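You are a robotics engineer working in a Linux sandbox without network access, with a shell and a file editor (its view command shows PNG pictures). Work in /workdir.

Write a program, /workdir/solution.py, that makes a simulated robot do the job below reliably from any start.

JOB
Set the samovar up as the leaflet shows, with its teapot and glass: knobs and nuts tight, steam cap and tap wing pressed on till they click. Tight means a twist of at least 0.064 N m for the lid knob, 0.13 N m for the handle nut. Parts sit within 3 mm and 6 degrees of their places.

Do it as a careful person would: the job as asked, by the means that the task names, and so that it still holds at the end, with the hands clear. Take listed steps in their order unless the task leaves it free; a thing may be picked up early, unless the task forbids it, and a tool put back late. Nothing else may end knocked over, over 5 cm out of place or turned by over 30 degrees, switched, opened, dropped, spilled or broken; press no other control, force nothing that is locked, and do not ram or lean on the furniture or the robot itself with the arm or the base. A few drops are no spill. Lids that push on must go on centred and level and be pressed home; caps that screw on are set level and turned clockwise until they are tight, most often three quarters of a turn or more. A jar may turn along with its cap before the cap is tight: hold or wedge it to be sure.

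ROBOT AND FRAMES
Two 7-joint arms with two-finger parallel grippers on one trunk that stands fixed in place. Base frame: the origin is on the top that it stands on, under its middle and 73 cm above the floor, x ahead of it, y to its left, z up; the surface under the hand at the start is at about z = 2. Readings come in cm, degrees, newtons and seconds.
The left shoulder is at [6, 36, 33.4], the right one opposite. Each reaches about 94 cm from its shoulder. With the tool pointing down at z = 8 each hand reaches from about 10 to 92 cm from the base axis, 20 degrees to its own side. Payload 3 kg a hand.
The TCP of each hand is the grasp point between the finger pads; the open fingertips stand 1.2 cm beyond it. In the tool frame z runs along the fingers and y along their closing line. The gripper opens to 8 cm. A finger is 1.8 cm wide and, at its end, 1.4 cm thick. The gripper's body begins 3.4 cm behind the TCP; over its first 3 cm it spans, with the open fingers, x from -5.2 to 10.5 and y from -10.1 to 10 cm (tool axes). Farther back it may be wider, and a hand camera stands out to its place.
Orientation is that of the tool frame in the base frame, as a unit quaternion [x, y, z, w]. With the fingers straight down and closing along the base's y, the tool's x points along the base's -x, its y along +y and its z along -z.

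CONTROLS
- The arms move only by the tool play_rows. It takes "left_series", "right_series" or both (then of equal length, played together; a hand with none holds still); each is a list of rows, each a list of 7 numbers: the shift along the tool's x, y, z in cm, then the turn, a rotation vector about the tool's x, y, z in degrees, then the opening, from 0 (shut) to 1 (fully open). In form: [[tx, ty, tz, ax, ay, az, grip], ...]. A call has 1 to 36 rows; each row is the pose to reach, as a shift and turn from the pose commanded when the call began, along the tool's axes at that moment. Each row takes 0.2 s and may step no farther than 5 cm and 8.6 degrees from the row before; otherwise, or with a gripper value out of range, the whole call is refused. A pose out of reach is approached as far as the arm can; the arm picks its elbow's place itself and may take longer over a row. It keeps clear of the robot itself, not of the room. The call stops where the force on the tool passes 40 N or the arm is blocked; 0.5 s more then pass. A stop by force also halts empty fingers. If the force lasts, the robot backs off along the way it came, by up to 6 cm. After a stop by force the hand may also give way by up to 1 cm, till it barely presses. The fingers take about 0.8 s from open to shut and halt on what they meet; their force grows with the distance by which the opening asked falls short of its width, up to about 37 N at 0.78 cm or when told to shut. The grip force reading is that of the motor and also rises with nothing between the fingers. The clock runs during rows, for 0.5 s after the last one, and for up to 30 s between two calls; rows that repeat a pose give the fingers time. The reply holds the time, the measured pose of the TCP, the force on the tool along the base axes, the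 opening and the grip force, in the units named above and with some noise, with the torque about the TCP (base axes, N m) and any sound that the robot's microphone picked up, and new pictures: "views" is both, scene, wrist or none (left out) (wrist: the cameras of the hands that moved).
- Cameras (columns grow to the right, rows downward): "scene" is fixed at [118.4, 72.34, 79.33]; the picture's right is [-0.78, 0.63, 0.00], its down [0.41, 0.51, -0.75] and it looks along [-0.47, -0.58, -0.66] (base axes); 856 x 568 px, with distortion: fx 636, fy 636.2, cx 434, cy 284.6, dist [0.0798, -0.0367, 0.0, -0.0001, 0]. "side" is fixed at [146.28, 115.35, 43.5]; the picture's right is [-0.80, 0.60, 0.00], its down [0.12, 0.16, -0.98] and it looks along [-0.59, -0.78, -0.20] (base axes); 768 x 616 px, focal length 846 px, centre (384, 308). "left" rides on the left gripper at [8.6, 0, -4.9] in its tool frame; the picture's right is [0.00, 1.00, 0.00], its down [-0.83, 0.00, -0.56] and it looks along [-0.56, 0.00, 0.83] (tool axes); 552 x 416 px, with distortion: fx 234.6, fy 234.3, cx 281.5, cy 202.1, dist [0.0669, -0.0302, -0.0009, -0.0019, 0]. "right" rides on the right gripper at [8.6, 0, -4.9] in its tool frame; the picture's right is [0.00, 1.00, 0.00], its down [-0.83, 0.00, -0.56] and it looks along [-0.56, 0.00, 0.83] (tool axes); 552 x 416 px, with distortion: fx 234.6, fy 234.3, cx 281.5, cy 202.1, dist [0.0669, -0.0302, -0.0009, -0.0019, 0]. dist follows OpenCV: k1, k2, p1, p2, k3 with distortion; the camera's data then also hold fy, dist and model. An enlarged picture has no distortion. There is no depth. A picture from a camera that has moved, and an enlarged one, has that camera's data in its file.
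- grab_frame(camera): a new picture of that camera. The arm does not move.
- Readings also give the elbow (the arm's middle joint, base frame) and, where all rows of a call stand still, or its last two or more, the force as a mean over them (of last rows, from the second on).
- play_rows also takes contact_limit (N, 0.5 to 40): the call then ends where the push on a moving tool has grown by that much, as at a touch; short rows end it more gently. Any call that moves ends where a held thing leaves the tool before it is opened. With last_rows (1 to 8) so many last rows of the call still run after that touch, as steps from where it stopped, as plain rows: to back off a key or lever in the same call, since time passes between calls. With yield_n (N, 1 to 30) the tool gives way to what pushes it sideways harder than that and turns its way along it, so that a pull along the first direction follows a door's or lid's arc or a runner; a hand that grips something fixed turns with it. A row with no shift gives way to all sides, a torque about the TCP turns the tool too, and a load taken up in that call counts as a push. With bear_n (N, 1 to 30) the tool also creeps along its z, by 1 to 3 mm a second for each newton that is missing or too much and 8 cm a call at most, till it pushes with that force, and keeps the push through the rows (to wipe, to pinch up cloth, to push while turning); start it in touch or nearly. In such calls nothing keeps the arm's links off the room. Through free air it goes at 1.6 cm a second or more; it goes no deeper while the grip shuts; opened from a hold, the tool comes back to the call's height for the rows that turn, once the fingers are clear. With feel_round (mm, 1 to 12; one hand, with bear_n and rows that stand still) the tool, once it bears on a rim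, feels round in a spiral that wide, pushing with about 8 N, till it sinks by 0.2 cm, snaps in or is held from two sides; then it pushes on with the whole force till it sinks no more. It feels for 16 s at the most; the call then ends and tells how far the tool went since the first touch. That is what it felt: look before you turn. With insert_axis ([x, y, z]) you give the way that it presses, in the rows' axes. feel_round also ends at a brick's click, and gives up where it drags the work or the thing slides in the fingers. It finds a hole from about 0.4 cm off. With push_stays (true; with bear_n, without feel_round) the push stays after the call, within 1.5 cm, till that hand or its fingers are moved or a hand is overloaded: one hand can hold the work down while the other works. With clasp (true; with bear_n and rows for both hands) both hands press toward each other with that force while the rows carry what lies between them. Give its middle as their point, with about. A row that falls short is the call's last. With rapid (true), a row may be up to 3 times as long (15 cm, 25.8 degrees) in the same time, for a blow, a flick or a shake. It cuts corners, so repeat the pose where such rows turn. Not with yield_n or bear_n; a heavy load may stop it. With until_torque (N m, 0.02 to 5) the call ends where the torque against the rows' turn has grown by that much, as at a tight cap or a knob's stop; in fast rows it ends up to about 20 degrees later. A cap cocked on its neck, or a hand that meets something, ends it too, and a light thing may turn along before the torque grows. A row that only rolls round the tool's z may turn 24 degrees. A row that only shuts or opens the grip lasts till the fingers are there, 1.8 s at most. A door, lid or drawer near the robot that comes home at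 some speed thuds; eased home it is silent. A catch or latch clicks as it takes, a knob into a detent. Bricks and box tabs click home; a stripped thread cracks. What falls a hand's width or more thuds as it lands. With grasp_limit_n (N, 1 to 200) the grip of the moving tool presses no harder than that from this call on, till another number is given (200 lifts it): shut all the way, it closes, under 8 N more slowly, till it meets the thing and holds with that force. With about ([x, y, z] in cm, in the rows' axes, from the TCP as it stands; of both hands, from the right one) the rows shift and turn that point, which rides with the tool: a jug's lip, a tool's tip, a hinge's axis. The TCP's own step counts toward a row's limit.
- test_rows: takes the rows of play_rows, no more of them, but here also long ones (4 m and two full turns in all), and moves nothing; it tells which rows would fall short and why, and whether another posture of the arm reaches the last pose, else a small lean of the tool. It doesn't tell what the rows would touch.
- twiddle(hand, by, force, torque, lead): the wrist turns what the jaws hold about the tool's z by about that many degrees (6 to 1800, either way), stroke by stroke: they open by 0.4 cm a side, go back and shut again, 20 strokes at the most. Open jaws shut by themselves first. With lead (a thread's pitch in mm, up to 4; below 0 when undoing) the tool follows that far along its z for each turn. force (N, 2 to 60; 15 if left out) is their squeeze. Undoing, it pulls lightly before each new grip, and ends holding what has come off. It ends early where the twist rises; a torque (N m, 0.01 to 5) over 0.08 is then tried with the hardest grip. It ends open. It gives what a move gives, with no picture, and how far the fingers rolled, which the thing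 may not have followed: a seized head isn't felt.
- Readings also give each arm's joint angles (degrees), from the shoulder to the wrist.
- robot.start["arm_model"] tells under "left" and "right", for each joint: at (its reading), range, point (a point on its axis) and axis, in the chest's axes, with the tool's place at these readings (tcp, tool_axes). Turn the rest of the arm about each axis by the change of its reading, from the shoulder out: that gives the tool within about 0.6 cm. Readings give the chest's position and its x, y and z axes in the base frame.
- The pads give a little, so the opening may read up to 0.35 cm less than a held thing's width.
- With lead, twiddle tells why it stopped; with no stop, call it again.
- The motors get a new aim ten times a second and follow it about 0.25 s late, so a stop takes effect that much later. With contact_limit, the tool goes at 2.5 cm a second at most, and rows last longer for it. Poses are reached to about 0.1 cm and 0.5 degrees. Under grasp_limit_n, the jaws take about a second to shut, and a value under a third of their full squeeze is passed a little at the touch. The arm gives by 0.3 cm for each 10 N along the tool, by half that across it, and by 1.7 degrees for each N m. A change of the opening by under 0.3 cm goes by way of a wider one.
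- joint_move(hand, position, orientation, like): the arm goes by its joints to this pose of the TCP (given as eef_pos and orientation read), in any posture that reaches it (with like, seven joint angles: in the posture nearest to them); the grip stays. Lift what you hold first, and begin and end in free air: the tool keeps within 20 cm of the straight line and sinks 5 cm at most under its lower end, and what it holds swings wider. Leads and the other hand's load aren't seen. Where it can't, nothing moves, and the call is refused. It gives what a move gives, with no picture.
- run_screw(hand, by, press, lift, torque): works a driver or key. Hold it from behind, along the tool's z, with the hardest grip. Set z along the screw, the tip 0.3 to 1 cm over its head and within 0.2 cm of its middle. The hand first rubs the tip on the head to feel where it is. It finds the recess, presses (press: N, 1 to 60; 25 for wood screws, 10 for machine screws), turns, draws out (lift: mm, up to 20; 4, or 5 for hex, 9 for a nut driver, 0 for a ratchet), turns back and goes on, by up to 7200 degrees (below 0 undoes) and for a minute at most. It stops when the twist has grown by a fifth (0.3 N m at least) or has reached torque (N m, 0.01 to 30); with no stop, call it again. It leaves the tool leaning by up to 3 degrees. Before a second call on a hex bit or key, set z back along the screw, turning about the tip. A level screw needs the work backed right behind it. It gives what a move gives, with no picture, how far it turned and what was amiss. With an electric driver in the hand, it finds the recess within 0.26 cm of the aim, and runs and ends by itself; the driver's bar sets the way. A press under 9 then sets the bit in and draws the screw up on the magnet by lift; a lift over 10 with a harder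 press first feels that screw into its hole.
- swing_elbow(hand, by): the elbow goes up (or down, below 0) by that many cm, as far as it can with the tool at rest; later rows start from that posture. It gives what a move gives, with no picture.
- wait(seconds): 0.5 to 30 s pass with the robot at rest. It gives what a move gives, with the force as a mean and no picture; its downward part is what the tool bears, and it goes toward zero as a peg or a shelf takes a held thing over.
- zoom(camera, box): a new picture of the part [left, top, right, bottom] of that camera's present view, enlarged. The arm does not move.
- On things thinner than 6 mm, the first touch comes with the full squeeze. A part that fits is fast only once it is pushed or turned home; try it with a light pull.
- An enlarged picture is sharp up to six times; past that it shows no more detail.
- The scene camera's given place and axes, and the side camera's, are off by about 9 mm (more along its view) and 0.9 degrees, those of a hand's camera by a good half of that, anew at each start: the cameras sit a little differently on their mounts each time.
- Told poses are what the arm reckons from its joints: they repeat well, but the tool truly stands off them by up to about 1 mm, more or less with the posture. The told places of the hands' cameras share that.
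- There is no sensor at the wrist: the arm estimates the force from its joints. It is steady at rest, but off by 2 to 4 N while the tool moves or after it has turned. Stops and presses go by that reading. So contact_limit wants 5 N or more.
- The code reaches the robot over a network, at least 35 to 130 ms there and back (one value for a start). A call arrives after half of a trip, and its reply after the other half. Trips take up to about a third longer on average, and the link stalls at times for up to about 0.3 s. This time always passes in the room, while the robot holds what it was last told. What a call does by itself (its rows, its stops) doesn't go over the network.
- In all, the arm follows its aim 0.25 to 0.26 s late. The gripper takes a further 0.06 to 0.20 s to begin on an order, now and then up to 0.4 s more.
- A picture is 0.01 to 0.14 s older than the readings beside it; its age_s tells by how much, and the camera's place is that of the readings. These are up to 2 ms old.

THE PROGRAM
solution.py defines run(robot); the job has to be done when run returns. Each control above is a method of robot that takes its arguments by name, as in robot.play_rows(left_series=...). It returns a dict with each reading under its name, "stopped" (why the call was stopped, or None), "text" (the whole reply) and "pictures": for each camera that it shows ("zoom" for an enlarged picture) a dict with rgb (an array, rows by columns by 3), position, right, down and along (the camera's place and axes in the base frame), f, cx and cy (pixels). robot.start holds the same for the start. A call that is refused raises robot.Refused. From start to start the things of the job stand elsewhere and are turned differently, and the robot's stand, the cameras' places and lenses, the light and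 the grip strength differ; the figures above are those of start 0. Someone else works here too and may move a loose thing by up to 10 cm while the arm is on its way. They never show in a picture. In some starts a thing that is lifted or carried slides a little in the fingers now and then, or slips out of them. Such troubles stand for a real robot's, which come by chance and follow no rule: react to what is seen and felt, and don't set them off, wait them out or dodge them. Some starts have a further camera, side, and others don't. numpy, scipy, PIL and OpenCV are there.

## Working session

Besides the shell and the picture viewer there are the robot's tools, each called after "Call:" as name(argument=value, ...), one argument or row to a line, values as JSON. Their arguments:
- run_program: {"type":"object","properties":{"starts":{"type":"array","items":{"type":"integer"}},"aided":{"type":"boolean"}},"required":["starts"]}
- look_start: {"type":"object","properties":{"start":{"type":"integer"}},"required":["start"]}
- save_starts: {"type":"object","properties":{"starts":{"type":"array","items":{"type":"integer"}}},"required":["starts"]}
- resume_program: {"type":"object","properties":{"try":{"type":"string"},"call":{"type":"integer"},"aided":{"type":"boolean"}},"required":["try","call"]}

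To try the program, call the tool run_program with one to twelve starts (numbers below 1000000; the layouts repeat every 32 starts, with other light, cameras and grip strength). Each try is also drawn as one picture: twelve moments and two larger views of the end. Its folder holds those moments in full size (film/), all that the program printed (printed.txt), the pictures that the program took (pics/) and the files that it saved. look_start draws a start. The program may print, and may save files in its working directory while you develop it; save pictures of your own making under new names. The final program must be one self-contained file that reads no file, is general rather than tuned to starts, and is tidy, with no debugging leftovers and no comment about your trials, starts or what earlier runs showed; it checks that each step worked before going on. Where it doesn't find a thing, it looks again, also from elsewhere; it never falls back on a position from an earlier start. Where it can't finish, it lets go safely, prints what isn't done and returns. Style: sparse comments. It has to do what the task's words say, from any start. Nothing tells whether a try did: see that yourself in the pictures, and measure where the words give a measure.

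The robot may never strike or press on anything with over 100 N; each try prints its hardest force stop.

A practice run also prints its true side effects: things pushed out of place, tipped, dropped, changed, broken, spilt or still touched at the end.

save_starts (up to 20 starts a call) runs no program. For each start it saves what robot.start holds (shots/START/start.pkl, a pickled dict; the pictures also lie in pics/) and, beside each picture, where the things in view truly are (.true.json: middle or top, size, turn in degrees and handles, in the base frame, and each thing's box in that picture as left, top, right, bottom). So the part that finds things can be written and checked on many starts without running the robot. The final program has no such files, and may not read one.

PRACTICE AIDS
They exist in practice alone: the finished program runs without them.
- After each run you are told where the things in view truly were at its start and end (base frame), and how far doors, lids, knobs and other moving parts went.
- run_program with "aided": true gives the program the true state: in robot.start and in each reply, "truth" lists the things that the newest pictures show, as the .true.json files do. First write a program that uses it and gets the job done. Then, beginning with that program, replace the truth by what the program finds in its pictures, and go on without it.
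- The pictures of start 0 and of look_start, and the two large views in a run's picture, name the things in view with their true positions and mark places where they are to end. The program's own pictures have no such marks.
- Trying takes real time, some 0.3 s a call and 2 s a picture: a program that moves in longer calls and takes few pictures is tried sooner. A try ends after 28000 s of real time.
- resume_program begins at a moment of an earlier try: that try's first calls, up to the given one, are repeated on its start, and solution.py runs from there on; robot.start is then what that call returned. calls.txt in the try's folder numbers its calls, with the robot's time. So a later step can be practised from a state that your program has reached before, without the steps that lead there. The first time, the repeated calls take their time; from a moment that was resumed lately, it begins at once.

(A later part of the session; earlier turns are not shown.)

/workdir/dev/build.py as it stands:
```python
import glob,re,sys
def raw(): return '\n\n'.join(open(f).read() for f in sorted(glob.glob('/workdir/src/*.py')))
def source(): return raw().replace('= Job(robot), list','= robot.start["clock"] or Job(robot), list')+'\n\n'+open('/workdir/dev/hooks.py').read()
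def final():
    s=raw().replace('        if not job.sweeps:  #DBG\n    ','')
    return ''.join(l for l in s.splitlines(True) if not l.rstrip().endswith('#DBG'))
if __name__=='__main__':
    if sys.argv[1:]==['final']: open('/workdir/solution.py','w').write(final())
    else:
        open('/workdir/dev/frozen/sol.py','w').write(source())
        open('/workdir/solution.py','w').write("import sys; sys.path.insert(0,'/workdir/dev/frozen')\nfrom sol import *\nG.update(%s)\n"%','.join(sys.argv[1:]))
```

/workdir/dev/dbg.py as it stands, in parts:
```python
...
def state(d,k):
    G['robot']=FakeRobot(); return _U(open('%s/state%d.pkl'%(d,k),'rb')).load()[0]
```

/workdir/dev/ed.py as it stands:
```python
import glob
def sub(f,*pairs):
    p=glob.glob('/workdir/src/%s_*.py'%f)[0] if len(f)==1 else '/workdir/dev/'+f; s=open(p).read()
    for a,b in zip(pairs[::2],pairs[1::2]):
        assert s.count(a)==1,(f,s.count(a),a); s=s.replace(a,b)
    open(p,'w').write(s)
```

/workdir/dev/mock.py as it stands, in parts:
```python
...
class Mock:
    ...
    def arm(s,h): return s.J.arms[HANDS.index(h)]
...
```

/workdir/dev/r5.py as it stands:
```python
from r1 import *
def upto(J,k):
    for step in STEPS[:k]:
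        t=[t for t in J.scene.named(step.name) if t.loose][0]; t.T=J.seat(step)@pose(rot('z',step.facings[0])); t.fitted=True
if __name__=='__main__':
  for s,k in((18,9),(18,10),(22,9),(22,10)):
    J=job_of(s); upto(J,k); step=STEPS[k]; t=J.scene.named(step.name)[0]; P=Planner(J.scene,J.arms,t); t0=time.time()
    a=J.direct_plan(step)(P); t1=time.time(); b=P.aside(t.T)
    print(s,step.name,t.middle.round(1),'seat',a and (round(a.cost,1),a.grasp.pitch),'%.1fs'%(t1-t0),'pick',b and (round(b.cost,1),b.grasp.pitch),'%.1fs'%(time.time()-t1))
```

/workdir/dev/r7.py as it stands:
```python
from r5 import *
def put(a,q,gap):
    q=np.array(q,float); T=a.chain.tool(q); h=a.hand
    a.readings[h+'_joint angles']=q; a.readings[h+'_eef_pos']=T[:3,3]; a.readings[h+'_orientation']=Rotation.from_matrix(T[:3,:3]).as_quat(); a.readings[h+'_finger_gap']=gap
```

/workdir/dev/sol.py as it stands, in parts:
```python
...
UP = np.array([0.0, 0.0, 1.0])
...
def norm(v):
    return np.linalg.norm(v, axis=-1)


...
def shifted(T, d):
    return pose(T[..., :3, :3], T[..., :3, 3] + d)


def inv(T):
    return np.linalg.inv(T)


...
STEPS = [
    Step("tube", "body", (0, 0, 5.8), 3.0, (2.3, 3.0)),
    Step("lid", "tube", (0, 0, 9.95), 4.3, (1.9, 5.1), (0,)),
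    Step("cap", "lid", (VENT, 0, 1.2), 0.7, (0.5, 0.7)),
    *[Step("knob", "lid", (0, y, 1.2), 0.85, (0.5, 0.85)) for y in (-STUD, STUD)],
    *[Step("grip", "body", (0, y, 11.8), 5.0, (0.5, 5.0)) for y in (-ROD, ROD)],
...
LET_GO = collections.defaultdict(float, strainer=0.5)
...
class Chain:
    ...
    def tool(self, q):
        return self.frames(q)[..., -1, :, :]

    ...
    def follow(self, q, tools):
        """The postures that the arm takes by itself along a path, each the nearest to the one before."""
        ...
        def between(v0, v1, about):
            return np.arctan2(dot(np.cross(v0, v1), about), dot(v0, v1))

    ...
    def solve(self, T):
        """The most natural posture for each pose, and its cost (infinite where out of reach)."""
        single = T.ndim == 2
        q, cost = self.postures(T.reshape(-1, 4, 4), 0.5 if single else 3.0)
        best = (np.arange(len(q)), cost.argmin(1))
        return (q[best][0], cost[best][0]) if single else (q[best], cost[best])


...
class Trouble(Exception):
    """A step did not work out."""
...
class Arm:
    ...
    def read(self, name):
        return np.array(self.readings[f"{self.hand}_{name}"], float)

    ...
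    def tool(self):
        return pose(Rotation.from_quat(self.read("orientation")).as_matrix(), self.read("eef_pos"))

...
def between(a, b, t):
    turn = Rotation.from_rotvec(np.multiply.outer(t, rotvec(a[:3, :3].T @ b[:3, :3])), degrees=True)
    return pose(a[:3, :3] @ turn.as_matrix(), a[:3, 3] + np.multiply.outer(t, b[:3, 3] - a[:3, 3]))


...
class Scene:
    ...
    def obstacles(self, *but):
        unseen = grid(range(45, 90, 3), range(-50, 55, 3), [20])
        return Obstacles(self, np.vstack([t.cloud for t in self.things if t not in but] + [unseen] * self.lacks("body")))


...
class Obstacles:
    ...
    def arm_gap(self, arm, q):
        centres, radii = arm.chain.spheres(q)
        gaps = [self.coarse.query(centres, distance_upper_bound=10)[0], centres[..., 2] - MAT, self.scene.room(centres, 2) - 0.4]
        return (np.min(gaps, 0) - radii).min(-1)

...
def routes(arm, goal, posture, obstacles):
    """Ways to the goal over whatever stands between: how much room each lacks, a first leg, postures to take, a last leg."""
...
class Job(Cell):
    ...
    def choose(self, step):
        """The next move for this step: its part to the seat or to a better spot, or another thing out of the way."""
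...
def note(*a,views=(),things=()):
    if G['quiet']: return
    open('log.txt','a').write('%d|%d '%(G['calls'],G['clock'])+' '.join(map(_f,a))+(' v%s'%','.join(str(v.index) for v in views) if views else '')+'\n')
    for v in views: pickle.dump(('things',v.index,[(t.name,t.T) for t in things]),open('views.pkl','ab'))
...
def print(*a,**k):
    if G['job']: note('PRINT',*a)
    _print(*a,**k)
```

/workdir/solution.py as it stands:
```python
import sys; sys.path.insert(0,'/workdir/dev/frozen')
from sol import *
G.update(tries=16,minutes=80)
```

```bash
cd /workdir/dev; python - <<'EOF'
from ed import sub
sub('j','''        posture = arm.chain.follow(obstacles.posture(arm, work)[0], between(work, goal, np.linspace(0, 1, 4)))[-1]
''','''        posture = obstacles.posture(arm, work)[0]
        if norm((arm.chain.tool(posture) - work)[:3, 3]) > 0.5 or np.isinf(arm.chain.solve(work[None])[1][0]):
            posture = arm.chain.follow(arm.joints, between(arm.tool, work, np.linspace(0, 1, 12)))[-1]
        posture = arm.chain.follow(posture, between(work, goal, np.linspace(0, 1, 4)))[-1]
''')
sub('j','''        posture = obstacles.posture(arm, work)[0]
        if norm((arm.chain.tool(posture) - work)[:3, 3]) > 0.5 or np.isinf(arm.chain.solve(work[None])[1][0]):
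            posture = arm.chain.follow(arm.joints, between(arm.tool, work, np.linspace(0, 1, 12)))[-1]
''','''        posture, strain = obstacles.posture(arm, work)
        if np.isinf(strain):
            posture = arm.chain.follow(arm.joints, between(arm.tool, work, np.linspace(0, 1, 12)))[-1]
''','''        arm.balks = (arm.balks + 1) % 4
''','''        arm.balks = (arm.balks + 1) % 4
        if lack > 3:
            raise Trouble(f"the {arm.hand} arm has no clear way")
''')
sub('j','''        if np.isinf(strain):
''','''        if np.isinf(strain): note("no posture", work[:3, 3])  #DBG
        if np.isinf(strain):
''')
sub('k','if above > max(slack, step.entry - 0.5 - LET_GO[step.name]):','if above > max(slack, 0.8 * step.entry - 0.4 - LET_GO[step.name]):')
EOF
python build.py tries=16 minutes=80; cat mock.py | head -80; python - <<'EOF' 2>&1 | cut -c1-200
from r7 import *
J=state('/workdir/runs/037_start41',5); step=STEPS[5]
p=J.choose(step); a=p.arm
put(a,[30.4,49.8,5.2,56.9,-5.1,67.7,5.3],2.05); a.opening=0; a.load=p.thing; a.hold=inv(p.grasp.tool)
O=J.scene.obstacles(a.load)
for d in (.2,.3,.5,1):
    work=shifted(p.goal@p.grasp.tool,[d,0,0]); goal=shifted(work,UP*7); post,s=O.posture(a,work); print(d,post.round(0),s)
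    post=a.chain.follow(a.joints, between(a.tool, work, np.linspace(0, 1, 12)))[-1]
    post=a.chain.follow(post, between(work, goal, np.linspace(0, 1, 4)))[-1]; print(post.round(0), (a.chain.tool(post)-goal)[:3,3].round(2))
    print([(round(l,1),len(ps)) for l,f,ps,_ in routes(a,goal,post,O)])
EOF
```

```text
# kinematic stand-in: runs the job on saved scenes and reports the least clearances
from p1 import *
import dbg
class Mock:
    Refused=KeyError
    def __init__(s,J): s.J=J; s.t=0; s.T={a.hand:a.tool for a in J.arms}; s.q={a.hand:a.joints for a in J.arms}; s.gap={h:8. for h in HANDS}; s.w=0; s.bad={}; s.n=0; s.jm=0; s.pressed=False
    def arm(s,h): return s.J.arms[HANDS.index(h)]
    def reply(s,h,**k):
        s.n+=1; T=s.arm(h).chain.tool(s.q[h]); s.t+=.5
        return {h+'_eef_pos':T[:3,3],h+'_orientation':Rotation.from_matrix(T[:3,:3]).as_quat(),h+'_finger_gap':s.gap[h],h+'_joint angles':s.q[h],'stopped':None,'clock':s.t,**k}
    def flag(s,k,v): s.bad[s.step+':'+k]=round(float(min(v,s.bad.get(s.step+':'+k,9))),2)
    def check(s,h,Q,free):
        a=s.arm(h); O=s.J.scene.obstacles(a.load); g=O.arm_gap(a,Q).min()
        if g<.3 and not(s.step=='body' and not free): s.flag('arm@%d'%s.n,g)
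        o=s.arm(HANDS[h=='right']); c,r=o.chain.spheres(s.q[o.hand]); g=(norm(a.chain.spheres(Q)[0][:,:,None]-c)-r).min()-5.7
        if g<3: s.flag('other',g)
        for T in a.chain.tool(Q):
            g=min(O.hand_gap(T,hand_boxes(s.gap[h]+.1)),O.above_ground(T,hand_boxes(s.gap[h]))+.2)
            if g<=0 and len(Q)>1 and free: s.flag('hand',g)
        s.rel=False
    def play_rows(s,contact_limit=None,**k):
        h='left' if 'left_series' in k else 'right'; rows=np.array(k[h+'_series']); a=s.arm(h); T=np.array([s.T[h]@delta(r[:6]) for r in rows])
        d=inv(np.r_[[s.T[h]],T[:-1]])@T; assert len(rows)<=36 and norm(d[:,:3,3]).max()<5 and ((norm(rotvec(d[:,:3,:3]))<8.6)|(norm(rotvec(d[:,:3,:3]))<24)&(norm(d[:,:3,3])<.01)).all()
        s.gap[h]=rows[-1,6]*8 or s.w; Q=a.chain.follow(s.q[h],T); s.check(h,Q,(contact_limit or 0)<14 and not s.pressed); s.pressed=(contact_limit or 0)>14 or s.pressed and len(rows)==1; s.q[h]=Q[-1]; s.T[h]=T[-1]; s.t+=.2*len(rows)
        m=norm(a.chain.tool(Q)[:,:3,3]-T[:,:3,3]).max()
        if m>.7: s.flag('miss',-m)
        return s.reply(h,heard='snap' if (contact_limit or 0)>14 else None)
    def joint_move(s,hand,position,orientation,like):
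        s.T[hand]=pose(Rotation.from_quat(orientation).as_matrix(),position); s.q[hand]=s.arm(hand).chain.follow(np.array(like),np.array([s.T[hand]]*3))[-1]; s.jm+=1; s.check(hand,s.q[hand][None],True); return s.reply(hand)
    def twiddle(s,hand,**k): return s.reply(hand,stopped='torque asked for',**{'fingers rolled':30})
    def wait(s,seconds): return {}
def play(J,tag):
    M=Mock(J); J.surveyed=True; J.sweeps=7; J.home=J.body.T; G['tries']=8; M.step='start'; M.rel=False; out=[]; T0=time.time()
    for a in J.arms: a.robot=M
    dbg.dbg_call=lambda *a:None; Arm.view=lambda *a,**k:None; Job.measure=lambda *a,**k:True; Job.measure_mate=lambda *a:True; Job.measure_hold=lambda *a:None
    Job.look_around=Job.survey=lambda *a:out.append('LOOK%s'%vec(inv(J.home)@J.body.T)[[0,1,5]].round()); Job.inspect=lambda *a:[]
    def lower(self,arm,goal,beyond): arm.move(goal@inv(arm.hold),step=.5); return 0.
    Job.lower=lower
    def plan(p):
        M.w=p.grasp.width; M.step=p.thing.name; dt=time.time()-M.t0
        if not p.final or p.cost>6 or dt>8: out.append('%s%s %s%.0f p%d%s'%(p.thing.name,'' if p.final else '(%d>%d)'%(p.thing.tilt,tilt(p.goal)+.5),p.arm.hand[0],p.cost,p.grasp.pitch,' %ds'%dt if dt>8 else ''))
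        M.t0=time.time()
    def pr(*a):
        if 'no hand' in a[0] or 'in the way' in a[0]: raise Trouble('')
        out.append(a[0][:-15])
    dbg.dbg_plan=plan; dbg._print=pr
    dbg.note=lambda *a,**k:out.append('%s %s'%(a[0],np.round(a[1],1))) if a[0] in('route fault','draw') else None
    M.t0=time.time()
    try: getattr(J,'arrange',int)()
    except Trouble as e: out.append('FAIL %s'%e)
    for step in STEPS:
        M.t0=time.time(); ts=[t for t in J.scene.named(step.name) if t.loose]
        if not ts: out.append('NO '+step.name); continue
        try: J.install(step)
        except Trouble as e:
            out.append('FAIL %s %s %ds'%(step.name,[(*t.middle.round(1).tolist()[:2],int(t.tilt)) for t in ts],time.time()-M.t0)); t=ts[0]; t.T=J.seat(step)@pose(rot('z',step.facings[0])); t.fitted=True
    print(tag,'%ds'%(time.time()-T0),'sim %d calls %d jm %d:'%(M.t,M.n,M.jm),'; '.join(out)[:600],M.bad or '',flush=True)
import builtins; print=builtins.print
if __name__=='__main__':
    for s in map(int,sys.argv[1:]): play(job_of(s),s)
0.2 [  41.   87.  -89.   27.  -90.  -86. -209.] inf
[27. 68.  5. 27. -5. 79. -0.] [-0.19 -0.11 -0.03]
[(np.float64(0.0), 0), (np.float64(0.0), 1), (np.float64(0.5), 2), (np.float64(0.1), 2), (np.float64(0.0), 0), (np.float64(0.1), 1), (np.float64(1.2), 1), (np.float64(0.1), 2), (np.float64(0.0), 1), (
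0.3 [  41.   87.  -89.   27.  -90.  -86. -209.] inf
[27. 68.  5. 27. -5. 78. -0.] [-0.22 -0.12 -0.03]
[(np.float64(0.0), 0), (np.float64(0.0), 1), (np.float64(0.5), 2), (np.float64(0.1), 2), (np.float64(0.0), 0), (np.float64(0.1), 1), (np.float64(1.2), 1), (np.float64(0.1), 2), (np.float64(0.0), 1), (
0.5 [  41.   87.  -89.   27.  -90.  -86. -209.] inf
[27. 68.  5. 27. -5. 78. -1.] [-0.29 -0.16 -0.04]
[(np.float64(0.0), 0), (np.float64(0.0), 1), (np.float64(0.5), 2), (np.float64(0.1), 2), (np.float64(0.0), 0), (np.float64(0.1), 1), (np.float64(1.2), 1), (np.float64(0.1), 2), (np.float64(0.1), 1), (
1 [  40.   87.  -89.   27.  -90.  -86. -209.] inf
[27. 68.  6. 27. -5. 77. -1.] [-0.47 -0.26 -0.06]
[(np.float64(0.0), 0), (np.float64(0.1), 0), (np.float64(0.0), 0), (np.float64(0.2), 1), (np.float64(1.4), 1), (np.float64(0.1), 2), (np.float64(0.1), 0), (np.float64(0.0), 0), (np.float64(0.1), 0), (
```

```bash
cd /workdir/dev; python - <<'EOF'
from ed import sub
sub('j','''        posture, strain = obstacles.posture(arm, work)
        if np.isinf(strain): note("no posture", work[:3, 3])  #DBG
        if np.isinf(strain):
''','''        posture, _ = obstacles.posture(arm, work)
        if np.isinf(_): note("no posture", work[:3, 3], posture is None)  #DBG
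        if posture is None:
''')
sub('g','''        for some in ([cost.argmin()], np.argsort(cost)[:40]):
            room = self.arm_gap(arm, q[some])
            if room[0] > 4 or np.isinf(cost.min()):
                break
        cost = cost[some] + np.where(room > 0.6, 3 / np.clip(room, 0.6, 4) - 0.75, np.inf)
        return q[some][cost.argmin()], cost.min()
''','''        if np.isinf(cost.min()):
            return None, np.inf
        for some in ([cost.argmin()], np.argsort(cost)[:40]):
            room = self.arm_gap(arm, q[some])
            if room[0] > 4:
                break
        cost = cost[some] + np.where(room > 0.6, 3 / np.clip(room, 0.6, 4) - 0.75, 100 - 20 * room)
        best = cost.argmin()
        return q[some][best], cost[best] if room[best] > 0.6 else np.inf
''')
EOF
python build.py tries=16 minutes=80; (timeout 570 python mock.py 9 26 13 2>&1 | cut -c1-250 | tail -5) & (timeout 570 python mock.py 10 18 2>&1 | cut -c1-250 | tail -5); wait
```

```text
9 70s sim 714 calls 407 jm 47: tube(90>180) r5 p-52; cap r9 p-30; grip r3 p-6 14s 
26 53s sim 722 calls 403 jm 34: knob(0>0) r6 p-15; nut(0>0) r3 p-7; nut(0>0) r6 p45; strainer l6 p-30 
13 38s sim 673 calls 381 jm 42:  
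10 123s sim 930 calls 526 jm 61: tube(89>180) r5 p-45; knob(0>0) r5 p-15; grip r5 p-30 9s; grip(0>0) r6 p45; nut(0>0) r6 p-7 9s; body(0>0) l15 p30 33s; LOOK[9. 5. 2.]; nut(0>6) l12 p45; strainer(80>90) l14 p-82; body(0>0) l15 p30; LOOK[0. 0. 0.]; str
18 73s sim 792 calls 453 jm 54: nut(0>0) l5 p-15; nut(0>0) l9 p-30; wing(0>0) l7 p-28; holder(0>0) l5 p0 14s 
```

```bash
cd /workdir; python dev/build.py final; wc solution.py; python -m py_compile solution.py && echo ok; python -m pyflakes solution.py 2>&1 | head; grep -n 'DBG\|note(\|dbg_\|G\[\|open(\|pickle\|vec(inv' solution.py | grep -v rotvec | head; grep -n '#' solution.py | cut -c1-170; awk 'length>140' solution.py | wc -l; tail -18 solution.py; python - <<'EOF'
import ast,builtins,re
src=open('/workdir/solution.py').read(); t=ast.parse(src)
defs=[n.name for n in ast.walk(t) if isinstance(n,(ast.FunctionDef,ast.ClassDef))]
print('unused',[d for d in set(defs) if len(re.findall(r'\b'+d+r'\b',src))<2])
stored={n.id for n in ast.walk(t) if isinstance(n,ast.Name) and isinstance(n.ctx,ast.Store)}|set(defs)|{a.arg for n in ast.walk(t) if isinstance(n,ast.arguments) for a in n.args+[x for x in (n.vararg,n.kwarg) if x]}|{(a.asname or a.name) for n in ast.walk(t) if isinstance(n,(ast.Import,ast.ImportFrom)) for a in n.names}
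loaded={n.id for n in ast.walk(t) if isinstance(n,ast.Name) and isinstance(n.ctx,ast.Load)}
print('undefined',loaded-stored-set(dir(builtins))); print('never loaded',stored-loaded-set(defs))
EOF
```

```text
  2114  13206 107174 solution.py
ok
python3.13: No module named pyflakes
1769:        lever, ring = self.body.T[:3, :3] @ [RING[0] - 1.5, RING[1], 0], apply(self.body.T, [*RING, 0])
18:# ---------------------------------------------------------------- geometry
104:# ---------------------------------------------------------------- solids
286:# ---------------------------------------------------------------- the samovar's parts
288:# The body's x runs along the tap, the lid's towards its vent, the teapot's and the holder's towards the handle.
346:# The leaflet's steps: the part, its mate, its seat in the mate's frame, how far above the seat it meets the mate,
347:# the radius and height of the mouth or post that it meets, and the ways it may face in the body's frame.
365:# How far above its seat a fastener comes to rest before it is turned or pressed.
367:# A thread's pitch, its length in degrees, and the twist that it is tightened to.
370:# The fingers reach below the strainer's brim, so it is let go this far above its seat.
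373:# One finger in the tool's axes, with the face of its pad at y = 0.
382:# ---------------------------------------------------------------- arm kinematics
387:    # Spheres that fill the arm: link, centre in the link's frame, radius.
467:# ---------------------------------------------------------------- pictures and edge fitting
623:# ---------------------------------------------------------------- one arm with its hand and camera
797:# ---------------------------------------------------------------- what stands where
994:# ---------------------------------------------------------------- routes and grasps
1048:# For each part, the bands that may be held, the best first: the width between the pads, the height on the axis,
1049:# and how far beyond the TCP that point may lie. The body is held by the ring on its tray.
1255:# ---------------------------------------------------------------- finding things
1501:# ---------------------------------------------------------------- moving about and looking
1665:# ---------------------------------------------------------------- the job
1773:            # Pulled off its centre of mass, the tray turns by about this much of its own accord.
5
                    self.free_hand(arm)
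                return self.park(arm)
        print(f"Not done: taking the {arm.hand} hand clear.")


def run(robot):
    cv2.setNumThreads(1)
    job, left = Job(robot), list(STEPS)
    try:
        job.prepare()
        while left:
            job.install(left[0])
            left.pop(0)
        print("Not done: sliding the samovar back." if job.strayed() else "The samovar is set up.")
    except SETBACKS as trouble:
        print(f"Stopped: {trouble}. Not done: {', '.join(step.name for step in left)}.")
    for arm in sorted(job.arms, key=lambda arm: not arm.load):
        job.withdraw(arm)
unused []
undefined {'trouble', 'clear', 'refusal'}
never loaded {'SPHERES', '_', 'FORE', 'WRIST', 'TOOL', 'CRANK', 'UPPER'}
```

Call:
run_program(
  starts=[1029,2050,3084,4116,5139,6151,7179,8208,9234,10262,11265,12316],
)

```text
start 1029: the program ran to its end; ended at 1115 s after 616 calls; force stops 0; side effects: none; picture: runs/038_start1029/film.png
truly, at the start (base frame, cm): samovar body middle [71.1, 5.0, 10.4], turned 89.0 degrees; fire tube middle [75.5, -23.0, 10.3], turned 39.0 degrees; samovar lid middle [63.5, -16.1, 4.2], turned 118.0 degrees; handle grip middle [48.9, -15.9, 4.0], turned 153.0 degrees; handle grip middle [68.5, -39.4, 4.0], turned 134.0 degrees; samovar crown middle [64.9, 28.0, 4.7], turned 10.0 degrees; tap spindle middle [58.2, 32.1, 4.9], turned 56.0 degrees; small teapot middle [61.1, 39.3, 6.3], turned -180.0 degrees; tea strainer middle [49.4, 26.3, 4.2], turned -33.0 degrees; small teapot lid middle [73.5, 34.5, 4.4], turned -90.0 degrees; glass holder middle [85.9, 21.3, 4.1], turned -16.0 degrees; waisted tea glass middle [57.6, 23.9, 6.4], turned 75.0 degrees; lid knob middle [75.3, -12.3, 3.2], turned -177.0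 degrees; handle nut middle [65.8, -31.2, 3.7], turned 145.0 degrees; lid knob middle [74.9, -17.5, 4.0], turned 28.0 degrees; handle nut middle [82.5, -38.9, 2.9], turned 23.0 degrees
truly, at the end (base frame, cm): samovar body middle [71.1, 5.0, 10.4], turned 89.0 degrees; fire tube middle [66.1, 5.1, 15.3], turned 38.0 degrees; samovar lid middle [66.1, 5.1, 19.2], turned 90.0 degrees; handle grip middle [65.9, -5.1, 15.8], turned 95.0 degrees; handle grip middle [66.2, 15.2, 15.8], turned 132.0 degrees; samovar crown middle [66.2, 5.1, 23.3], turned 9.0 degrees; tap spindle middle [76.1, 4.9, 11.8], turned 146.0 degrees; small teapot middle [66.3, 5.0, 28.1], turned 88.0 degrees; tea strainer middle [66.3, 5.1, 29.8], turned -34.0 degrees; small teapot lid middle [66.2, 5.0, 32.9], turned -91.0 degrees; glass holder middle [80.1, 11.7, 4.4], turned 89.0 degrees; waisted tea glass middle [80.1, 10.7, 6.7], turned 83.0 degrees; lid knob middle [66.1, 9.7, 20.2], turned 70.0 degrees; handle nut middle [65.9, -5.1, 18.7], turned -115.0 degrees; lid knob middle [66.0, 0.5, 20.2], turned 77.0 degrees; handle nut middle [66.2, 15.3, 18.7], turned -146.0 degrees
The samovar is set up.

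start 2050: the program ran to its end; ended at 1172 s after 658 calls; force stops 0; side effects: none; picture: runs/038_start2050/film.png
truly, at the start (base frame, cm): samovar body middle [60.5, -6.0, 10.4], turned 101.0 degrees; fire tube middle [68.7, -38.0, 10.3], turned -94.0 degrees; samovar lid middle [57.1, -39.5, 4.2], turned -86.0 degrees; handle grip middle [83.0, -31.1, 4.8], turned 163.0 degrees; handle grip middle [80.7, -4.9, 4.0], turned 154.0 degrees; samovar crown middle [52.0, 14.9, 4.4], turned -17.0 degrees; tap spindle middle [89.5, 29.9, 4.1], turned 179.0 degrees; small teapot middle [58.8, 27.9, 6.3], turned 177.0 degrees; tea strainer middle [60.4, 16.4, 5.0], turned 94.0 degrees; small teapot lid middle [82.3, 15.2, 4.4], turned -169.0 degrees; glass holder middle [73.0, 27.6, 4.6], turned 24.0 degrees; waisted tea glass middle [71.5, 41.5, 5.6], turned -10.0 degrees; lid knob middle [52.4, -25.3, 2.9], turned -84.0 degrees; handle nut middle [85.5, -49.2, 2.9], turned 120.0 degrees; lid knob middle [72.8, -32.5, 4.0], turned 71.0 degrees; handle nut middle [85.2, 3.5, 2.9], turned 124.0 degrees
truly, at the end (base frame, cm): samovar body middle [60.5, -6.0, 10.4], turned 101.0 degrees; fire tube middle [55.6, -7.0, 15.3], turned -93.0 degrees; samovar lid middle [55.6, -7.0, 19.2], turned 103.0 degrees; handle grip middle [57.5, -16.9, 15.8], turned 145.0 degrees; handle grip middle [53.6, 3.0, 15.8], turned 74.0 degrees; samovar crown middle [55.7, -7.0, 23.3], turned -15.0 degrees; tap spindle middle [65.4, -5.1, 11.8], turned 60.0 degrees; small teapot middle [55.7, -7.0, 28.1], turned 101.0 degrees; tea strainer middle [55.8, -6.9, 29.8], turned 94.0 degrees; small teapot lid middle [55.8, -7.0, 32.9], turned -158.0 degrees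; glass holder middle [68.0, 2.4, 4.4], turned 100.0 degrees; waisted tea glass middle [68.3, 1.3, 6.7], turned -9.0 degrees; lid knob middle [54.6, -2.5, 20.2], turned 15.0 degrees; handle nut middle [57.5, -17.0, 18.7], turned -104.0 degrees; lid knob middle [56.6, -11.5, 20.2], turned 25.0 degrees; handle nut middle [53.6, 3.0, 18.7], turned 22.0 degrees
The samovar is set up.

start 3084: the program ran to its end; ended at 1169 s after 610 calls; force stops 0; side effects: none; picture: runs/038_start3084/film.png
truly, at the start (base frame, cm): samovar body middle [58.5, 2.7, 10.4], turned -87.0 degrees; fire tube middle [80.9, -7.3, 9.5], turned 92.0 degrees; samovar lid middle [57.0, -27.6, 4.2], turned 87.0 degrees; handle grip middle [77.5, -39.7, 4.0], turned 119.0 degrees; handle grip middle [71.1, -41.3, 4.0], turned 21.0 degrees; samovar crown middle [63.7, 42.0, 4.7], turned 96.0 degrees; tap spindle middle [53.8, 43.0, 4.9], turned 174.0 degrees; small teapot middle [83.8, 24.3, 6.3], turned 79.0 degrees; tea strainer middle [84.6, 48.8, 4.2], turned 158.0 degrees; small teapot lid middle [82.6, 38.5, 4.4], turned 120.0 degrees; glass holder middle [78.9, 1.4, 3.8], turned -106.0 degrees; waisted tea glass middle [72.1, 18.8, 5.6], turned -82.0 degrees; lid knob middle [83.9, -31.5, 4.0], turned -20.0 degrees; handle nut middle [65.9, -33.9, 3.7], turned 3.0 degrees; lid knob middle [77.5, 12.9, 3.2], turned 38.0 degrees; handle nut middle [79.0, -31.8, 3.7], turned 107.0 degrees
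truly, at the end (base frame, cm): samovar body middle [58.5, 2.8, 10.4], turned -87.0 degrees; fire tube middle [63.4, 3.0, 15.3], turned 95.0 degrees; samovar lid middle [63.4, 3.0, 19.2], turned -85.0 degrees; handle grip middle [63.0, 13.2, 15.8], turned 121.0 degrees; handle grip middle [64.0, -7.2, 15.8], turned -118.0 degrees; samovar crown middle [63.5, 3.0, 23.3], turned 99.0 degrees; tap spindle middle [53.5, 2.5, 11.8], turned 17.0 degrees; small teapot middle [63.5, 3.0, 28.1], turned -86.0 degrees; tea strainer middle [63.5, 2.9, 29.8], turned 152.0 degrees; small teapot lid middle [63.4, 2.9, 32.9], turned 123.0 degrees; glass holder middle [49.8, -4.6, 4.4], turned -88.0 degrees; waisted tea glass middle [49.8, -3.5, 6.7], turned 172.0 degrees; lid knob middle [63.0, 7.6, 20.2], turned -114.0 degrees; handle nut middle [64.0, -7.2, 18.7], turned -103.0 degrees; lid knob middle [63.7, -1.6, 20.2], turned 15.0 degrees; handle nut middle [63.0, 13.2, 18.7], turned 139.0 degrees
The samovar is set up.

start 4116: the program ran to its end; ended at 1127 s after 635 calls; force stops 0; side effects: none; picture: runs/038_start4116/film.png
truly, at the start (base frame, cm): samovar body middle [66.6, 4.2, 10.4], turned 89.0 degrees; fire tube middle [86.6, -9.0, 9.5], turned -41.0 degrees; samovar lid middle [55.9, -15.5, 4.0], turned 8.0 degrees; handle grip middle [58.8, -28.9, 4.8], turned -148.0 degrees; handle grip middle [67.0, -15.9, 4.8], turned 166.0 degrees; samovar crown middle [47.4, 39.6, 3.9], turned 92.0 degrees; tap spindle middle [52.7, 21.6, 4.1], turned 73.0 degrees; small teapot middle [68.5, 40.8, 6.3], turned -6.0 degrees; tea strainer middle [66.5, 28.3, 5.0], turned -90.0 degrees; small teapot lid middle [81.8, 21.1, 3.6], turned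 43.0 degrees; glass holder middle [76.1, 53.6, 3.8], turned 126.0 degrees; waisted tea glass middle [83.0, 44.0, 6.4], turned -24.0 degrees; lid knob middle [72.4, -40.5, 3.2], turned -9.0 degrees; handle nut middle [64.0, -26.0, 3.7], turned -142.0 degrees; lid knob middle [85.3, -30.3, 4.0], turned 164.0 degrees; handle nut middle [84.8, -26.5, 3.7], turned 96.0 degrees
truly, at the end (base frame, cm): samovar body middle [66.6, 4.2, 10.4], turned 89.0 degrees; fire tube middle [61.6, 4.3, 15.3], turned -32.0 degrees; samovar lid middle [61.7, 4.3, 19.2], turned 90.0 degrees; handle grip middle [61.5, -5.8, 15.8], turned -159.0 degrees; handle grip middle [61.8, 14.4, 15.8], turned -123.0 degrees; samovar crown middle [61.7, 4.3, 23.3], turned 91.0 degrees; tap spindle middle [71.7, 4.1, 11.8], turned 61.0 degrees; small teapot middle [61.7, 4.3, 28.1], turned 89.0 degrees; tea strainer middle [61.8, 4.3, 29.8], turned -96.0 degrees; small teapot lid middle [61.8, 4.3, 32.9], turned 41.0 degrees; glass holder middle [75.7, 10.8, 4.4], turned 89.0 degrees; waisted tea glass middle [75.8, 9.8, 6.7], turned -66.0 degrees; lid knob middle [61.8, 8.9, 20.2], turned 83.0 degrees; handle nut middle [61.5, -5.9, 18.7], turned -123.0 degrees; lid knob middle [61.7, -0.3, 20.2], turned 163.0 degrees; handle nut middle [61.8, 14.5, 18.7], turned 86.0 degrees
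the grip is not where it was; looking again
The samovar is set up.

start 5139: the program ran to its end; ended at 1407 s after 751 calls; force stops 0; side effects: none; picture: runs/038_start5139/film.png
truly, at the start (base frame, cm): samovar body middle [67.0, 5.3, 10.4], turned 90.0 degrees; fire tube middle [71.0, -21.0, 10.3], turned -69.0 degrees; samovar lid middle [55.3, -14.9, 4.0], turned -167.0 degrees; handle grip middle [88.7, -18.0, 4.0], turned 5.0 degrees; handle grip middle [82.4, -34.1, 4.8], turned -150.0 degrees; samovar crown middle [73.3, 39.3, 4.7], turned 2.0 degrees; tap spindle middle [49.4, 16.6, 4.1], turned 166.0 degrees; small teapot middle [47.4, 28.4, 5.5], turned -103.0 degrees; tea strainer middle [74.9, 21.5, 4.2], turned -158.0 degrees; small teapot lid middle [73.3, 53.3, 3.6], turned 14.0 degrees; glass holder middle [86.0, 18.5, 3.8], turned 17.0 degrees; waisted tea glass middle [72.4, 30.3, 6.4], turned -72.0 degrees; lid knob middle [77.5, -33.2, 4.0], turned -122.0 degrees; handle nut middle [84.7, -2.8, 2.9], turned -87.0 degrees; lid knob middle [82.1, -40.7, 3.2], turned 126.0 degrees; handle nut middle [68.6, -37.4, 2.9], turned -23.0 degrees
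truly, at the end (base frame, cm): samovar body middle [67.0, 5.3, 10.4], turned 90.0 degrees; fire tube middle [62.1, 5.3, 15.3], turned -118.0 degrees; samovar lid middle [62.1, 5.2, 19.2], turned 91.0 degrees; handle grip middle [62.1, 15.5, 15.8], turned -66.0 degrees; handle grip middle [62.0, -4.9, 15.8], turned 145.0 degrees; samovar crown middle [62.1, 5.3, 23.3], turned 2.0 degrees; tap spindle middle [72.0, 5.2, 11.8], turned 162.0 degrees; small teapot middle [62.1, 5.3, 28.1], turned 89.0 degrees; tea strainer middle [62.0, 5.4, 29.8], turned -162.0 degrees; small teapot lid middle [62.1, 5.4, 32.9], turned 43.0 degrees; glass holder middle [76.0, 12.1, 4.4], turned 89.0 degrees; waisted tea glass middle [76.1, 11.1, 6.7], turned -22.0 degrees; lid knob middle [62.2, 0.6, 20.2], turned -171.0 degrees; handle nut middle [62.0, 15.5, 18.7], turned 27.0 degrees; lid knob middle [62.0, 9.8, 20.2], turned -143.0 degrees; handle nut middle [62.0, -4.9, 18.7], turned -29.0 degrees
the tube slipped out of the fingers; looking again
the cap is not where it was; looking again
the cap slipped out of the fingers; looking again
the potlid slipped out of the fingers; looking again
The samovar is set up.

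start 6151: the program ran to its end; ended at 1795 s after 966 calls; force stops 0; side effects: none; picture: runs/038_start6151/film.png
truly, at the start (base frame, cm): samovar body middle [56.6, 2.5, 10.4], turned -85.0 degrees; fire tube middle [66.8, -33.3, 10.3], turned 37.0 degrees; samovar lid middle [52.7, -18.2, 3.9], turned 4.0 degrees; handle grip middle [74.3, -12.1, 4.0], turned -7.0 degrees; handle grip middle [83.9, -44.9, 4.0], turned 141.0 degrees; samovar crown middle [52.6, 24.2, 4.5], turned -49.0 degrees; tap spindle middle [79.9, 43.2, 4.1], turned 56.0 degrees; small teapot middle [55.8, 35.8, 6.3], turned -21.0 degrees; tea strainer middle [68.3, 46.7, 4.2], turned 10.0 degrees; small teapot lid middle [77.0, 15.2, 3.6], turned -11.0 degrees; glass holder middle [85.4, 8.8, 3.8], turned -92.0 degrees; waisted tea glass middle [71.9, 31.3, 6.4], turned -72.0 degrees; lid knob middle [57.8, -32.6, 4.0], turned 51.0 degrees; handle nut middle [74.7, -46.5, 2.9], turned -75.0 degrees; lid knob middle [75.4, -18.7, 4.0], turned 45.0 degrees; handle nut middle [87.5, -37.6, 2.9], turned 102.0 degrees
truly, at the end (base frame, cm): samovar body middle [56.7, 2.5, 10.4], turned -85.0 degrees; fire tube middle [61.6, 2.9, 15.3], turned 10.0 degrees; samovar lid middle [61.7, 2.9, 19.2], turned -110.0 degrees; handle grip middle [62.5, -7.2, 15.8], turned 20.0 degrees; handle grip middle [60.7, 13.1, 15.8], turned 147.0 degrees; samovar crown middle [61.6, 3.0, 23.3], turned -52.0 degrees; tap spindle middle [51.6, 2.1, 11.8], turned 90.0 degrees; small teapot middle [61.6, 3.0, 28.1], turned -87.0 degrees; tea strainer middle [61.6, 3.0, 29.8], turned 5.0 degrees; small teapot lid middle [61.6, 3.0, 32.9], turned -16.0 degrees; glass holder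 middle [48.3, -5.1, 4.4], turned -84.0 degrees; waisted tea glass middle [48.2, -4.1, 6.7], turned -87.0 degrees; lid knob middle [63.2, 7.3, 20.2], turned 179.0 degrees; handle nut middle [60.7, 13.1, 18.7], turned -51.0 degrees; lid knob middle [60.1, -1.4, 20.2], turned 9.0 degrees; handle nut middle [62.5, -7.2, 18.7], turned -120.0 degrees
the lid slipped out of the fingers; looking again
the lid slipped out of the fingers; looking again
the wing slipped out of the fingers; looking again
the wing is not where it was; looking again
The samovar is set up.

start 7179: the program ran to its end; ended at 1613 s after 908 calls; force stops 0; side effects: none; picture: runs/038_start7179/film.png
truly, at the start (base frame, cm): samovar body middle [67.0, -4.7, 10.4], turned 90.0 degrees; fire tube middle [73.9, -54.6, 3.8], turned -180.0 degrees; samovar lid middle [64.2, -33.1, 4.2], turned -177.0 degrees; handle grip middle [77.3, -19.7, 4.0], turned 169.0 degrees; handle grip middle [55.2, -19.2, 4.0], turned -43.0 degrees; samovar crown middle [47.7, 9.0, 3.9], turned 116.0 degrees; tap spindle middle [75.6, 33.6, 4.9], turned 83.0 degrees; small teapot middle [61.9, 30.1, 6.3], turned 146.0 degrees; tea strainer middle [46.0, 20.8, 4.2], turned -51.0 degrees; small teapot lid middle [81.3, 40.2, 3.6], turned -53.0 degrees; glass holder middle [76.3, 23.0, 4.6], turned -50.0 degrees; waisted tea glass middle [59.5, 16.0, 6.4], turned -35.0 degrees; lid knob middle [84.4, -6.3, 3.2], turned 10.0 degrees; handle nut middle [77.2, -38.4, 3.7], turned 55.0 degrees; lid knob middle [50.5, -21.1, 3.2], turned 88.0 degrees; handle nut middle [78.4, -29.0, 3.7], turned 59.0 degrees
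truly, at the end (base frame, cm): samovar body middle [67.0, -4.7, 10.4], turned 90.0 degrees; fire tube middle [62.0, -4.7, 15.3], turned -76.0 degrees; samovar lid middle [62.1, -4.8, 19.2], turned 91.0 degrees; handle grip middle [62.0, 5.4, 15.8], turned -91.0 degrees; handle grip middle [62.0, -14.8, 15.8], turned -43.0 degrees; samovar crown middle [62.0, -4.8, 23.3], turned 116.0 degrees; tap spindle middle [72.0, -4.7, 11.8], turned 103.0 degrees; small teapot middle [61.9, -4.9, 28.1], turned 92.0 degrees; tea strainer middle [61.9, -4.8, 29.8], turned -51.0 degrees; small teapot lid middle [61.9, -4.8, 32.9], turned -54.0 degrees; glass holder middle [76.0, 2.2, 4.4], turned 90.0 degrees; waisted tea glass middle [76.0, 1.1, 6.7], turned -15.0 degrees; lid knob middle [62.0, -0.2, 20.2], turned -56.0 degrees; handle nut middle [62.0, 5.5, 18.7], turned -96.0 degrees; lid knob middle [62.1, -9.4, 20.2], turned 30.0 degrees; handle nut middle [62.0, -14.9, 18.7], turned 79.0 degrees
the knob is not where it was; looking again
the knob slipped out of the fingers; looking again
the nut slipped out of the fingers; looking again
the nut slipped out of the fingers; looking again
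the teapot slipped out of the fingers; looking again
The samovar is set up.

start 8208: the program ran to its end; ended at 1266 s after 662 calls; force stops 0; side effects: none; picture: runs/038_start8208/film.png
truly, at the start (base frame, cm): samovar body middle [60.9, 1.5, 10.4], turned 88.0 degrees; fire tube middle [82.0, -31.4, 10.3], turned 62.0 degrees; samovar lid middle [60.9, -21.7, 4.2], turned 89.0 degrees; handle grip middle [85.6, -6.0, 4.0], turned 151.0 degrees; handle grip middle [82.4, 12.1, 4.0], turned -99.0 degrees; samovar crown middle [54.2, 31.0, 4.7], turned 138.0 degrees; tap spindle middle [69.8, 18.7, 4.1], turned -84.0 degrees; small teapot middle [61.3, 40.6, 6.3], turned 179.0 degrees; tea strainer middle [82.5, 26.9, 5.0], turned 135.0 degrees; small teapot lid middle [73.7, 35.6, 4.4], turned -91.0 degrees; glass holder middle [87.8, 42.3, 4.1], turned -56.0 degrees; waisted tea glass middle [79.6, 45.4, 6.4], turned -163.0 degrees; lid knob middle [48.9, -17.4, 3.2], turned 176.0 degrees; handle nut middle [71.7, -20.7, 3.7], turned 134.0 degrees; lid knob middle [80.4, -9.3, 3.2], turned 32.0 degrees; handle nut middle [75.2, -12.4, 2.9], turned 1.0 degrees
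truly, at the end (base frame, cm): samovar body middle [60.9, 1.5, 10.4], turned 88.0 degrees; fire tube middle [55.9, 1.6, 15.3], turned 60.0 degrees; samovar lid middle [56.0, 1.6, 19.2], turned 90.0 degrees; handle grip middle [56.2, 11.9, 15.8], turned -10.0 degrees; handle grip middle [55.5, -8.6, 15.8], turned -51.0 degrees; samovar crown middle [55.9, 1.5, 23.3], turned 136.0 degrees; tap spindle middle [65.8, 1.3, 11.8], turned -107.0 degrees; small teapot middle [56.0, 1.5, 28.1], turned 88.0 degrees; tea strainer middle [56.0, 1.6, 29.8], turned 133.0 degrees; small teapot lid middle [56.0, 1.6, 32.9], turned -93.0 degrees; glass holder middle [70.1, 7.9, 4.4], turned 87.0 degrees; waisted tea glass middle [70.0, 6.9, 6.7], turned 5.0 degrees; lid knob middle [56.0, 6.2, 20.2], turned -154.0 degrees; handle nut middle [55.5, -8.6, 18.7], turned 6.0 degrees; lid knob middle [56.0, -3.0, 20.2], turned -48.0 degrees; handle nut middle [56.2, 11.8, 18.7], turned 50.0 degrees
The samovar is set up.

start 9234: the program ran to its end; ended at 1244 s after 677 calls; force stops 0; side effects: none; picture: runs/038_start9234/film.png
truly, at the start (base frame, cm): samovar body middle [64.8, 4.2, 10.4], turned 80.0 degrees; fire tube middle [65.6, -33.8, 10.3], turned 88.0 degrees; samovar lid middle [61.1, -21.6, 4.2], turned 89.0 degrees; handle grip middle [70.0, -11.6, 4.0], turned -92.0 degrees; handle grip middle [47.5, -20.2, 4.0], turned 6.0 degrees; samovar crown middle [61.7, 27.3, 4.7], turned 1.0 degrees; tap spindle middle [85.7, 17.8, 4.1], turned 71.0 degrees; small teapot middle [58.7, 40.7, 6.3], turned -1.0 degrees; tea strainer middle [48.5, 23.4, 4.2], turned 73.0 degrees; small teapot lid middle [71.0, 47.8, 3.6], turned -106.0 degrees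; glass holder middle [83.7, 31.5, 4.6], turned 67.0 degrees; waisted tea glass middle [74.3, 21.6, 5.6], turned -96.0 degrees; lid knob middle [73.7, -33.4, 4.0], turned -39.0 degrees; handle nut middle [83.3, 10.7, 2.9], turned 88.0 degrees; lid knob middle [59.5, -30.3, 4.0], turned 127.0 degrees; handle nut middle [88.3, 9.1, 2.9], turned 156.0 degrees
truly, at the end (base frame, cm): samovar body middle [64.8, 4.2, 10.4], turned 80.0 degrees; fire tube middle [59.9, 5.1, 15.3], turned 88.0 degrees; samovar lid middle [59.9, 5.0, 19.2], turned 80.0 degrees; handle grip middle [61.6, 15.1, 15.8], turned 108.0 degrees; handle grip middle [58.2, -4.9, 15.8], turned -23.0 degrees; samovar crown middle [59.9, 5.1, 23.3], turned 1.0 degrees; tap spindle middle [69.7, 3.4, 11.8], turned -139.0 degrees; small teapot middle [59.8, 5.1, 28.1], turned 81.0 degrees; tea strainer middle [59.8, 5.1, 29.8], turned 73.0 degrees; small teapot lid middle [59.8, 5.1, 32.9], turned -125.0 degrees; glass holder middle [74.9, 9.4, 4.4], turned 80.0 degrees; waisted tea glass middle [74.8, 8.4, 6.7], turned -75.0 degrees; lid knob middle [60.7, 9.5, 20.2], turned -110.0 degrees; handle nut middle [58.1, -5.0, 18.7], turned 33.0 degrees; lid knob middle [59.1, 0.5, 20.2], turned 137.0 degrees; handle nut middle [61.6, 15.1, 18.7], turned -150.0 degrees
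The samovar is set up.

start 10262: the program ran to its end; ended at 1189 s after 658 calls; force stops 0; side effects: none; picture: runs/038_start10262/film.png
truly, at the start (base frame, cm): samovar body middle [68.4, 6.4, 10.4], turned 84.0 degrees; fire tube middle [68.4, -33.1, 10.3], turned 105.0 degrees; samovar lid middle [52.4, -21.9, 4.1], turned -80.0 degrees; handle grip middle [65.2, -10.3, 4.0], turned -45.0 degrees; handle grip middle [59.2, -9.1, 4.0], turned 144.0 degrees; samovar crown middle [53.1, 29.6, 4.4], turned -74.0 degrees; tap spindle middle [85.9, 5.3, 4.1], turned -104.0 degrees; small teapot middle [62.5, 39.1, 6.3], turned 178.0 degrees; tea strainer middle [67.4, 23.9, 5.0], turned -2.0 degrees; small teapot lid middle [74.8, 33.9, 4.4], turned -92.0 degrees; glass holder middle [69.2, 56.1, 3.8], turned 23.0 degrees; waisted tea glass middle [85.1, 41.5, 6.4], turned -178.0 degrees; lid knob middle [87.6, -14.1, 2.9], turned -86.0 degrees; handle nut middle [61.8, -32.3, 3.7], turned -107.0 degrees; lid knob middle [75.5, -37.2, 3.2], turned 175.0 degrees; handle nut middle [72.8, -10.0, 2.9], turned 178.0 degrees
truly, at the end (base frame, cm): samovar body middle [68.4, 6.4, 10.4], turned 84.0 degrees; fire tube middle [63.4, 6.8, 15.3], turned 110.0 degrees; samovar lid middle [63.4, 6.9, 19.2], turned 83.0 degrees; handle grip middle [62.4, -3.2, 15.8], turned -33.0 degrees; handle grip middle [64.4, 17.0, 15.8], turned 39.0 degrees; samovar crown middle [63.4, 6.9, 23.3], turned -79.0 degrees; tap spindle middle [73.3, 5.9, 11.8], turned 90.0 degrees; small teapot middle [63.4, 6.8, 28.1], turned 84.0 degrees; tea strainer middle [63.5, 6.9, 29.8], turned -8.0 degrees; small teapot lid middle [63.4, 6.9, 32.9], turned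 -87.0 degrees; glass holder middle [78.0, 12.3, 4.4], turned 84.0 degrees; waisted tea glass middle [77.9, 11.3, 6.7], turned 66.0 degrees; lid knob middle [63.9, 11.5, 20.2], turned 148.0 degrees; handle nut middle [62.4, -3.3, 18.7], turned -175.0 degrees; lid knob middle [62.9, 2.3, 20.2], turned -179.0 degrees; handle nut middle [64.4, 17.0, 18.7], turned 155.0 degrees
The samovar is set up.

start 11265: the program ran to its end; ended at 2764 s after 1363 calls; force stops 0; side effects: none; picture: runs/038_start11265/film.png
truly, at the start (base frame, cm): samovar body middle [67.0, -4.7, 10.4], turned 90.0 degrees; fire tube middle [70.9, -47.2, 9.5], turned -76.0 degrees; samovar lid middle [59.3, -25.0, 4.2], turned -4.0 degrees; handle grip middle [82.2, -44.1, 4.8], turned 171.0 degrees; handle grip middle [84.9, -2.8, 4.0], turned 15.0 degrees; samovar crown middle [57.0, 14.8, 4.5], turned -126.0 degrees; tap spindle middle [78.4, 16.9, 4.9], turned -15.0 degrees; small teapot middle [54.0, 26.7, 6.3], turned 166.0 degrees; tea strainer middle [65.4, 22.4, 5.0], turned -89.0 degrees; small teapot lid middle [77.3, 44.2, 3.6], turned -89.0 degrees; glass holder middle [82.3, 27.8, 4.6], turned -96.0 degrees; waisted tea glass middle [73.6, 24.6, 6.4], turned -75.0 degrees; lid knob middle [77.9, -19.8, 3.2], turned -39.0 degrees; handle nut middle [80.9, -50.1, 2.9], turned -69.0 degrees; lid knob middle [50.4, -3.6, 3.2], turned -132.0 degrees; handle nut middle [60.4, -43.1, 3.7], turned -120.0 degrees
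truly, at the end (base frame, cm): samovar body middle [67.0, -4.7, 10.4], turned 90.0 degrees; fire tube middle [62.0, -4.7, 15.3], turned -76.0 degrees; samovar lid middle [62.1, -4.6, 19.2], turned 89.0 degrees; handle grip middle [62.0, -14.8, 15.8], turned 121.0 degrees; handle grip middle [62.0, 5.5, 15.8], turned -25.0 degrees; samovar crown middle [62.0, -4.7, 23.3], turned -125.0 degrees; tap spindle middle [72.0, -4.7, 11.8], turned 65.0 degrees; small teapot middle [62.0, -4.7, 28.1], turned 89.0 degrees; tea strainer middle [62.0, -4.7, 29.8], turned -89.0 degrees; small teapot lid middle [62.0, -4.8, 32.9], turned -90.0 degrees; glass holder middle [76.0, 2.1, 4.4], turned 89.0 degrees; waisted tea glass middle [75.9, 1.1, 6.7], turned 158.0 degrees; lid knob middle [62.0, -9.2, 20.2], turned -39.0 degrees; handle nut middle [62.0, 5.5, 18.7], turned 79.0 degrees; lid knob middle [62.1, 0.0, 20.2], turned -34.0 degrees; handle nut middle [62.0, -14.9, 18.7], turned -36.0 degrees
the teapot slipped out of the fingers; looking again
the wing slipped out of the fingers; looking again
the nut is not where it was; looking again
the wing is not where it was; looking again
the wing is not where it was; looking again
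the wing is not where it was; looking again
the wing is not where it was; looking again
the left arm was held up; looking again
the glass has shifted in the fingers; looking again
The samovar is set up.

start 12316: the program ran to its end; ended at 1097 s after 596 calls; force stops 0; side effects: none; picture: runs/038_start12316/film.png
truly, at the start (base frame, cm): samovar body middle [69.4, 5.5, 10.4], turned 90.0 degrees; fire tube middle [87.0, -3.2, 9.5], turned 61.0 degrees; samovar lid middle [60.7, -21.2, 4.2], turned 90.0 degrees; handle grip middle [57.5, -30.4, 4.8], turned 158.0 degrees; handle grip middle [49.4, -17.7, 4.0], turned 33.0 degrees; samovar crown middle [62.5, 27.1, 4.7], turned -99.0 degrees; tap spindle middle [85.9, 14.8, 4.1], turned -102.0 degrees; small teapot middle [61.1, 39.3, 6.3], turned 180.0 degrees; tea strainer middle [48.1, 17.7, 4.2], turned 79.0 degrees; small teapot lid middle [76.0, 40.4, 4.4], turned -45.0 degrees; glass holder middle [71.8, 55.0, 3.8], turned -150.0 degrees; waisted tea glass middle [49.1, 27.2, 5.6], turned 40.0 degrees; lid knob middle [72.9, -24.5, 4.0], turned -8.0 degrees; handle nut middle [75.6, -39.8, 2.9], turned 37.0 degrees; lid knob middle [49.2, 9.7, 3.2], turned -177.0 degrees; handle nut middle [57.0, -8.7, 2.9], turned 143.0 degrees
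truly, at the end (base frame, cm): samovar body middle [69.4, 5.6, 10.4], turned 90.0 degrees; fire tube middle [64.4, 5.7, 15.3], turned 62.0 degrees; samovar lid middle [64.4, 5.5, 19.2], turned 91.0 degrees; handle grip middle [64.4, -4.6, 15.8], turned 153.0 degrees; handle grip middle [64.4, 15.8, 15.8], turned 82.0 degrees; samovar crown middle [64.4, 5.6, 23.3], turned -99.0 degrees; tap spindle middle [74.5, 5.5, 11.8], turned 178.0 degrees; small teapot middle [64.4, 5.6, 28.1], turned 88.0 degrees; tea strainer middle [64.4, 5.6, 29.8], turned 79.0 degrees; small teapot lid middle [64.4, 5.6, 32.9], turned -45.0 degrees; glass holder middle [78.4, 12.4, 4.4], turned 88.0 degrees; waisted tea glass middle [78.5, 11.3, 6.7], turned 109.0 degrees; lid knob middle [64.5, 0.9, 20.2], turned 3.0 degrees; handle nut middle [64.4, 15.8, 18.7], turned 30.0 degrees; lid knob middle [64.4, 10.1, 20.2], turned 153.0 degrees; handle nut middle [64.4, -4.6, 18.7], turned 147.0 degrees
the grip is not where it was; looking again
The samovar is set up.
```

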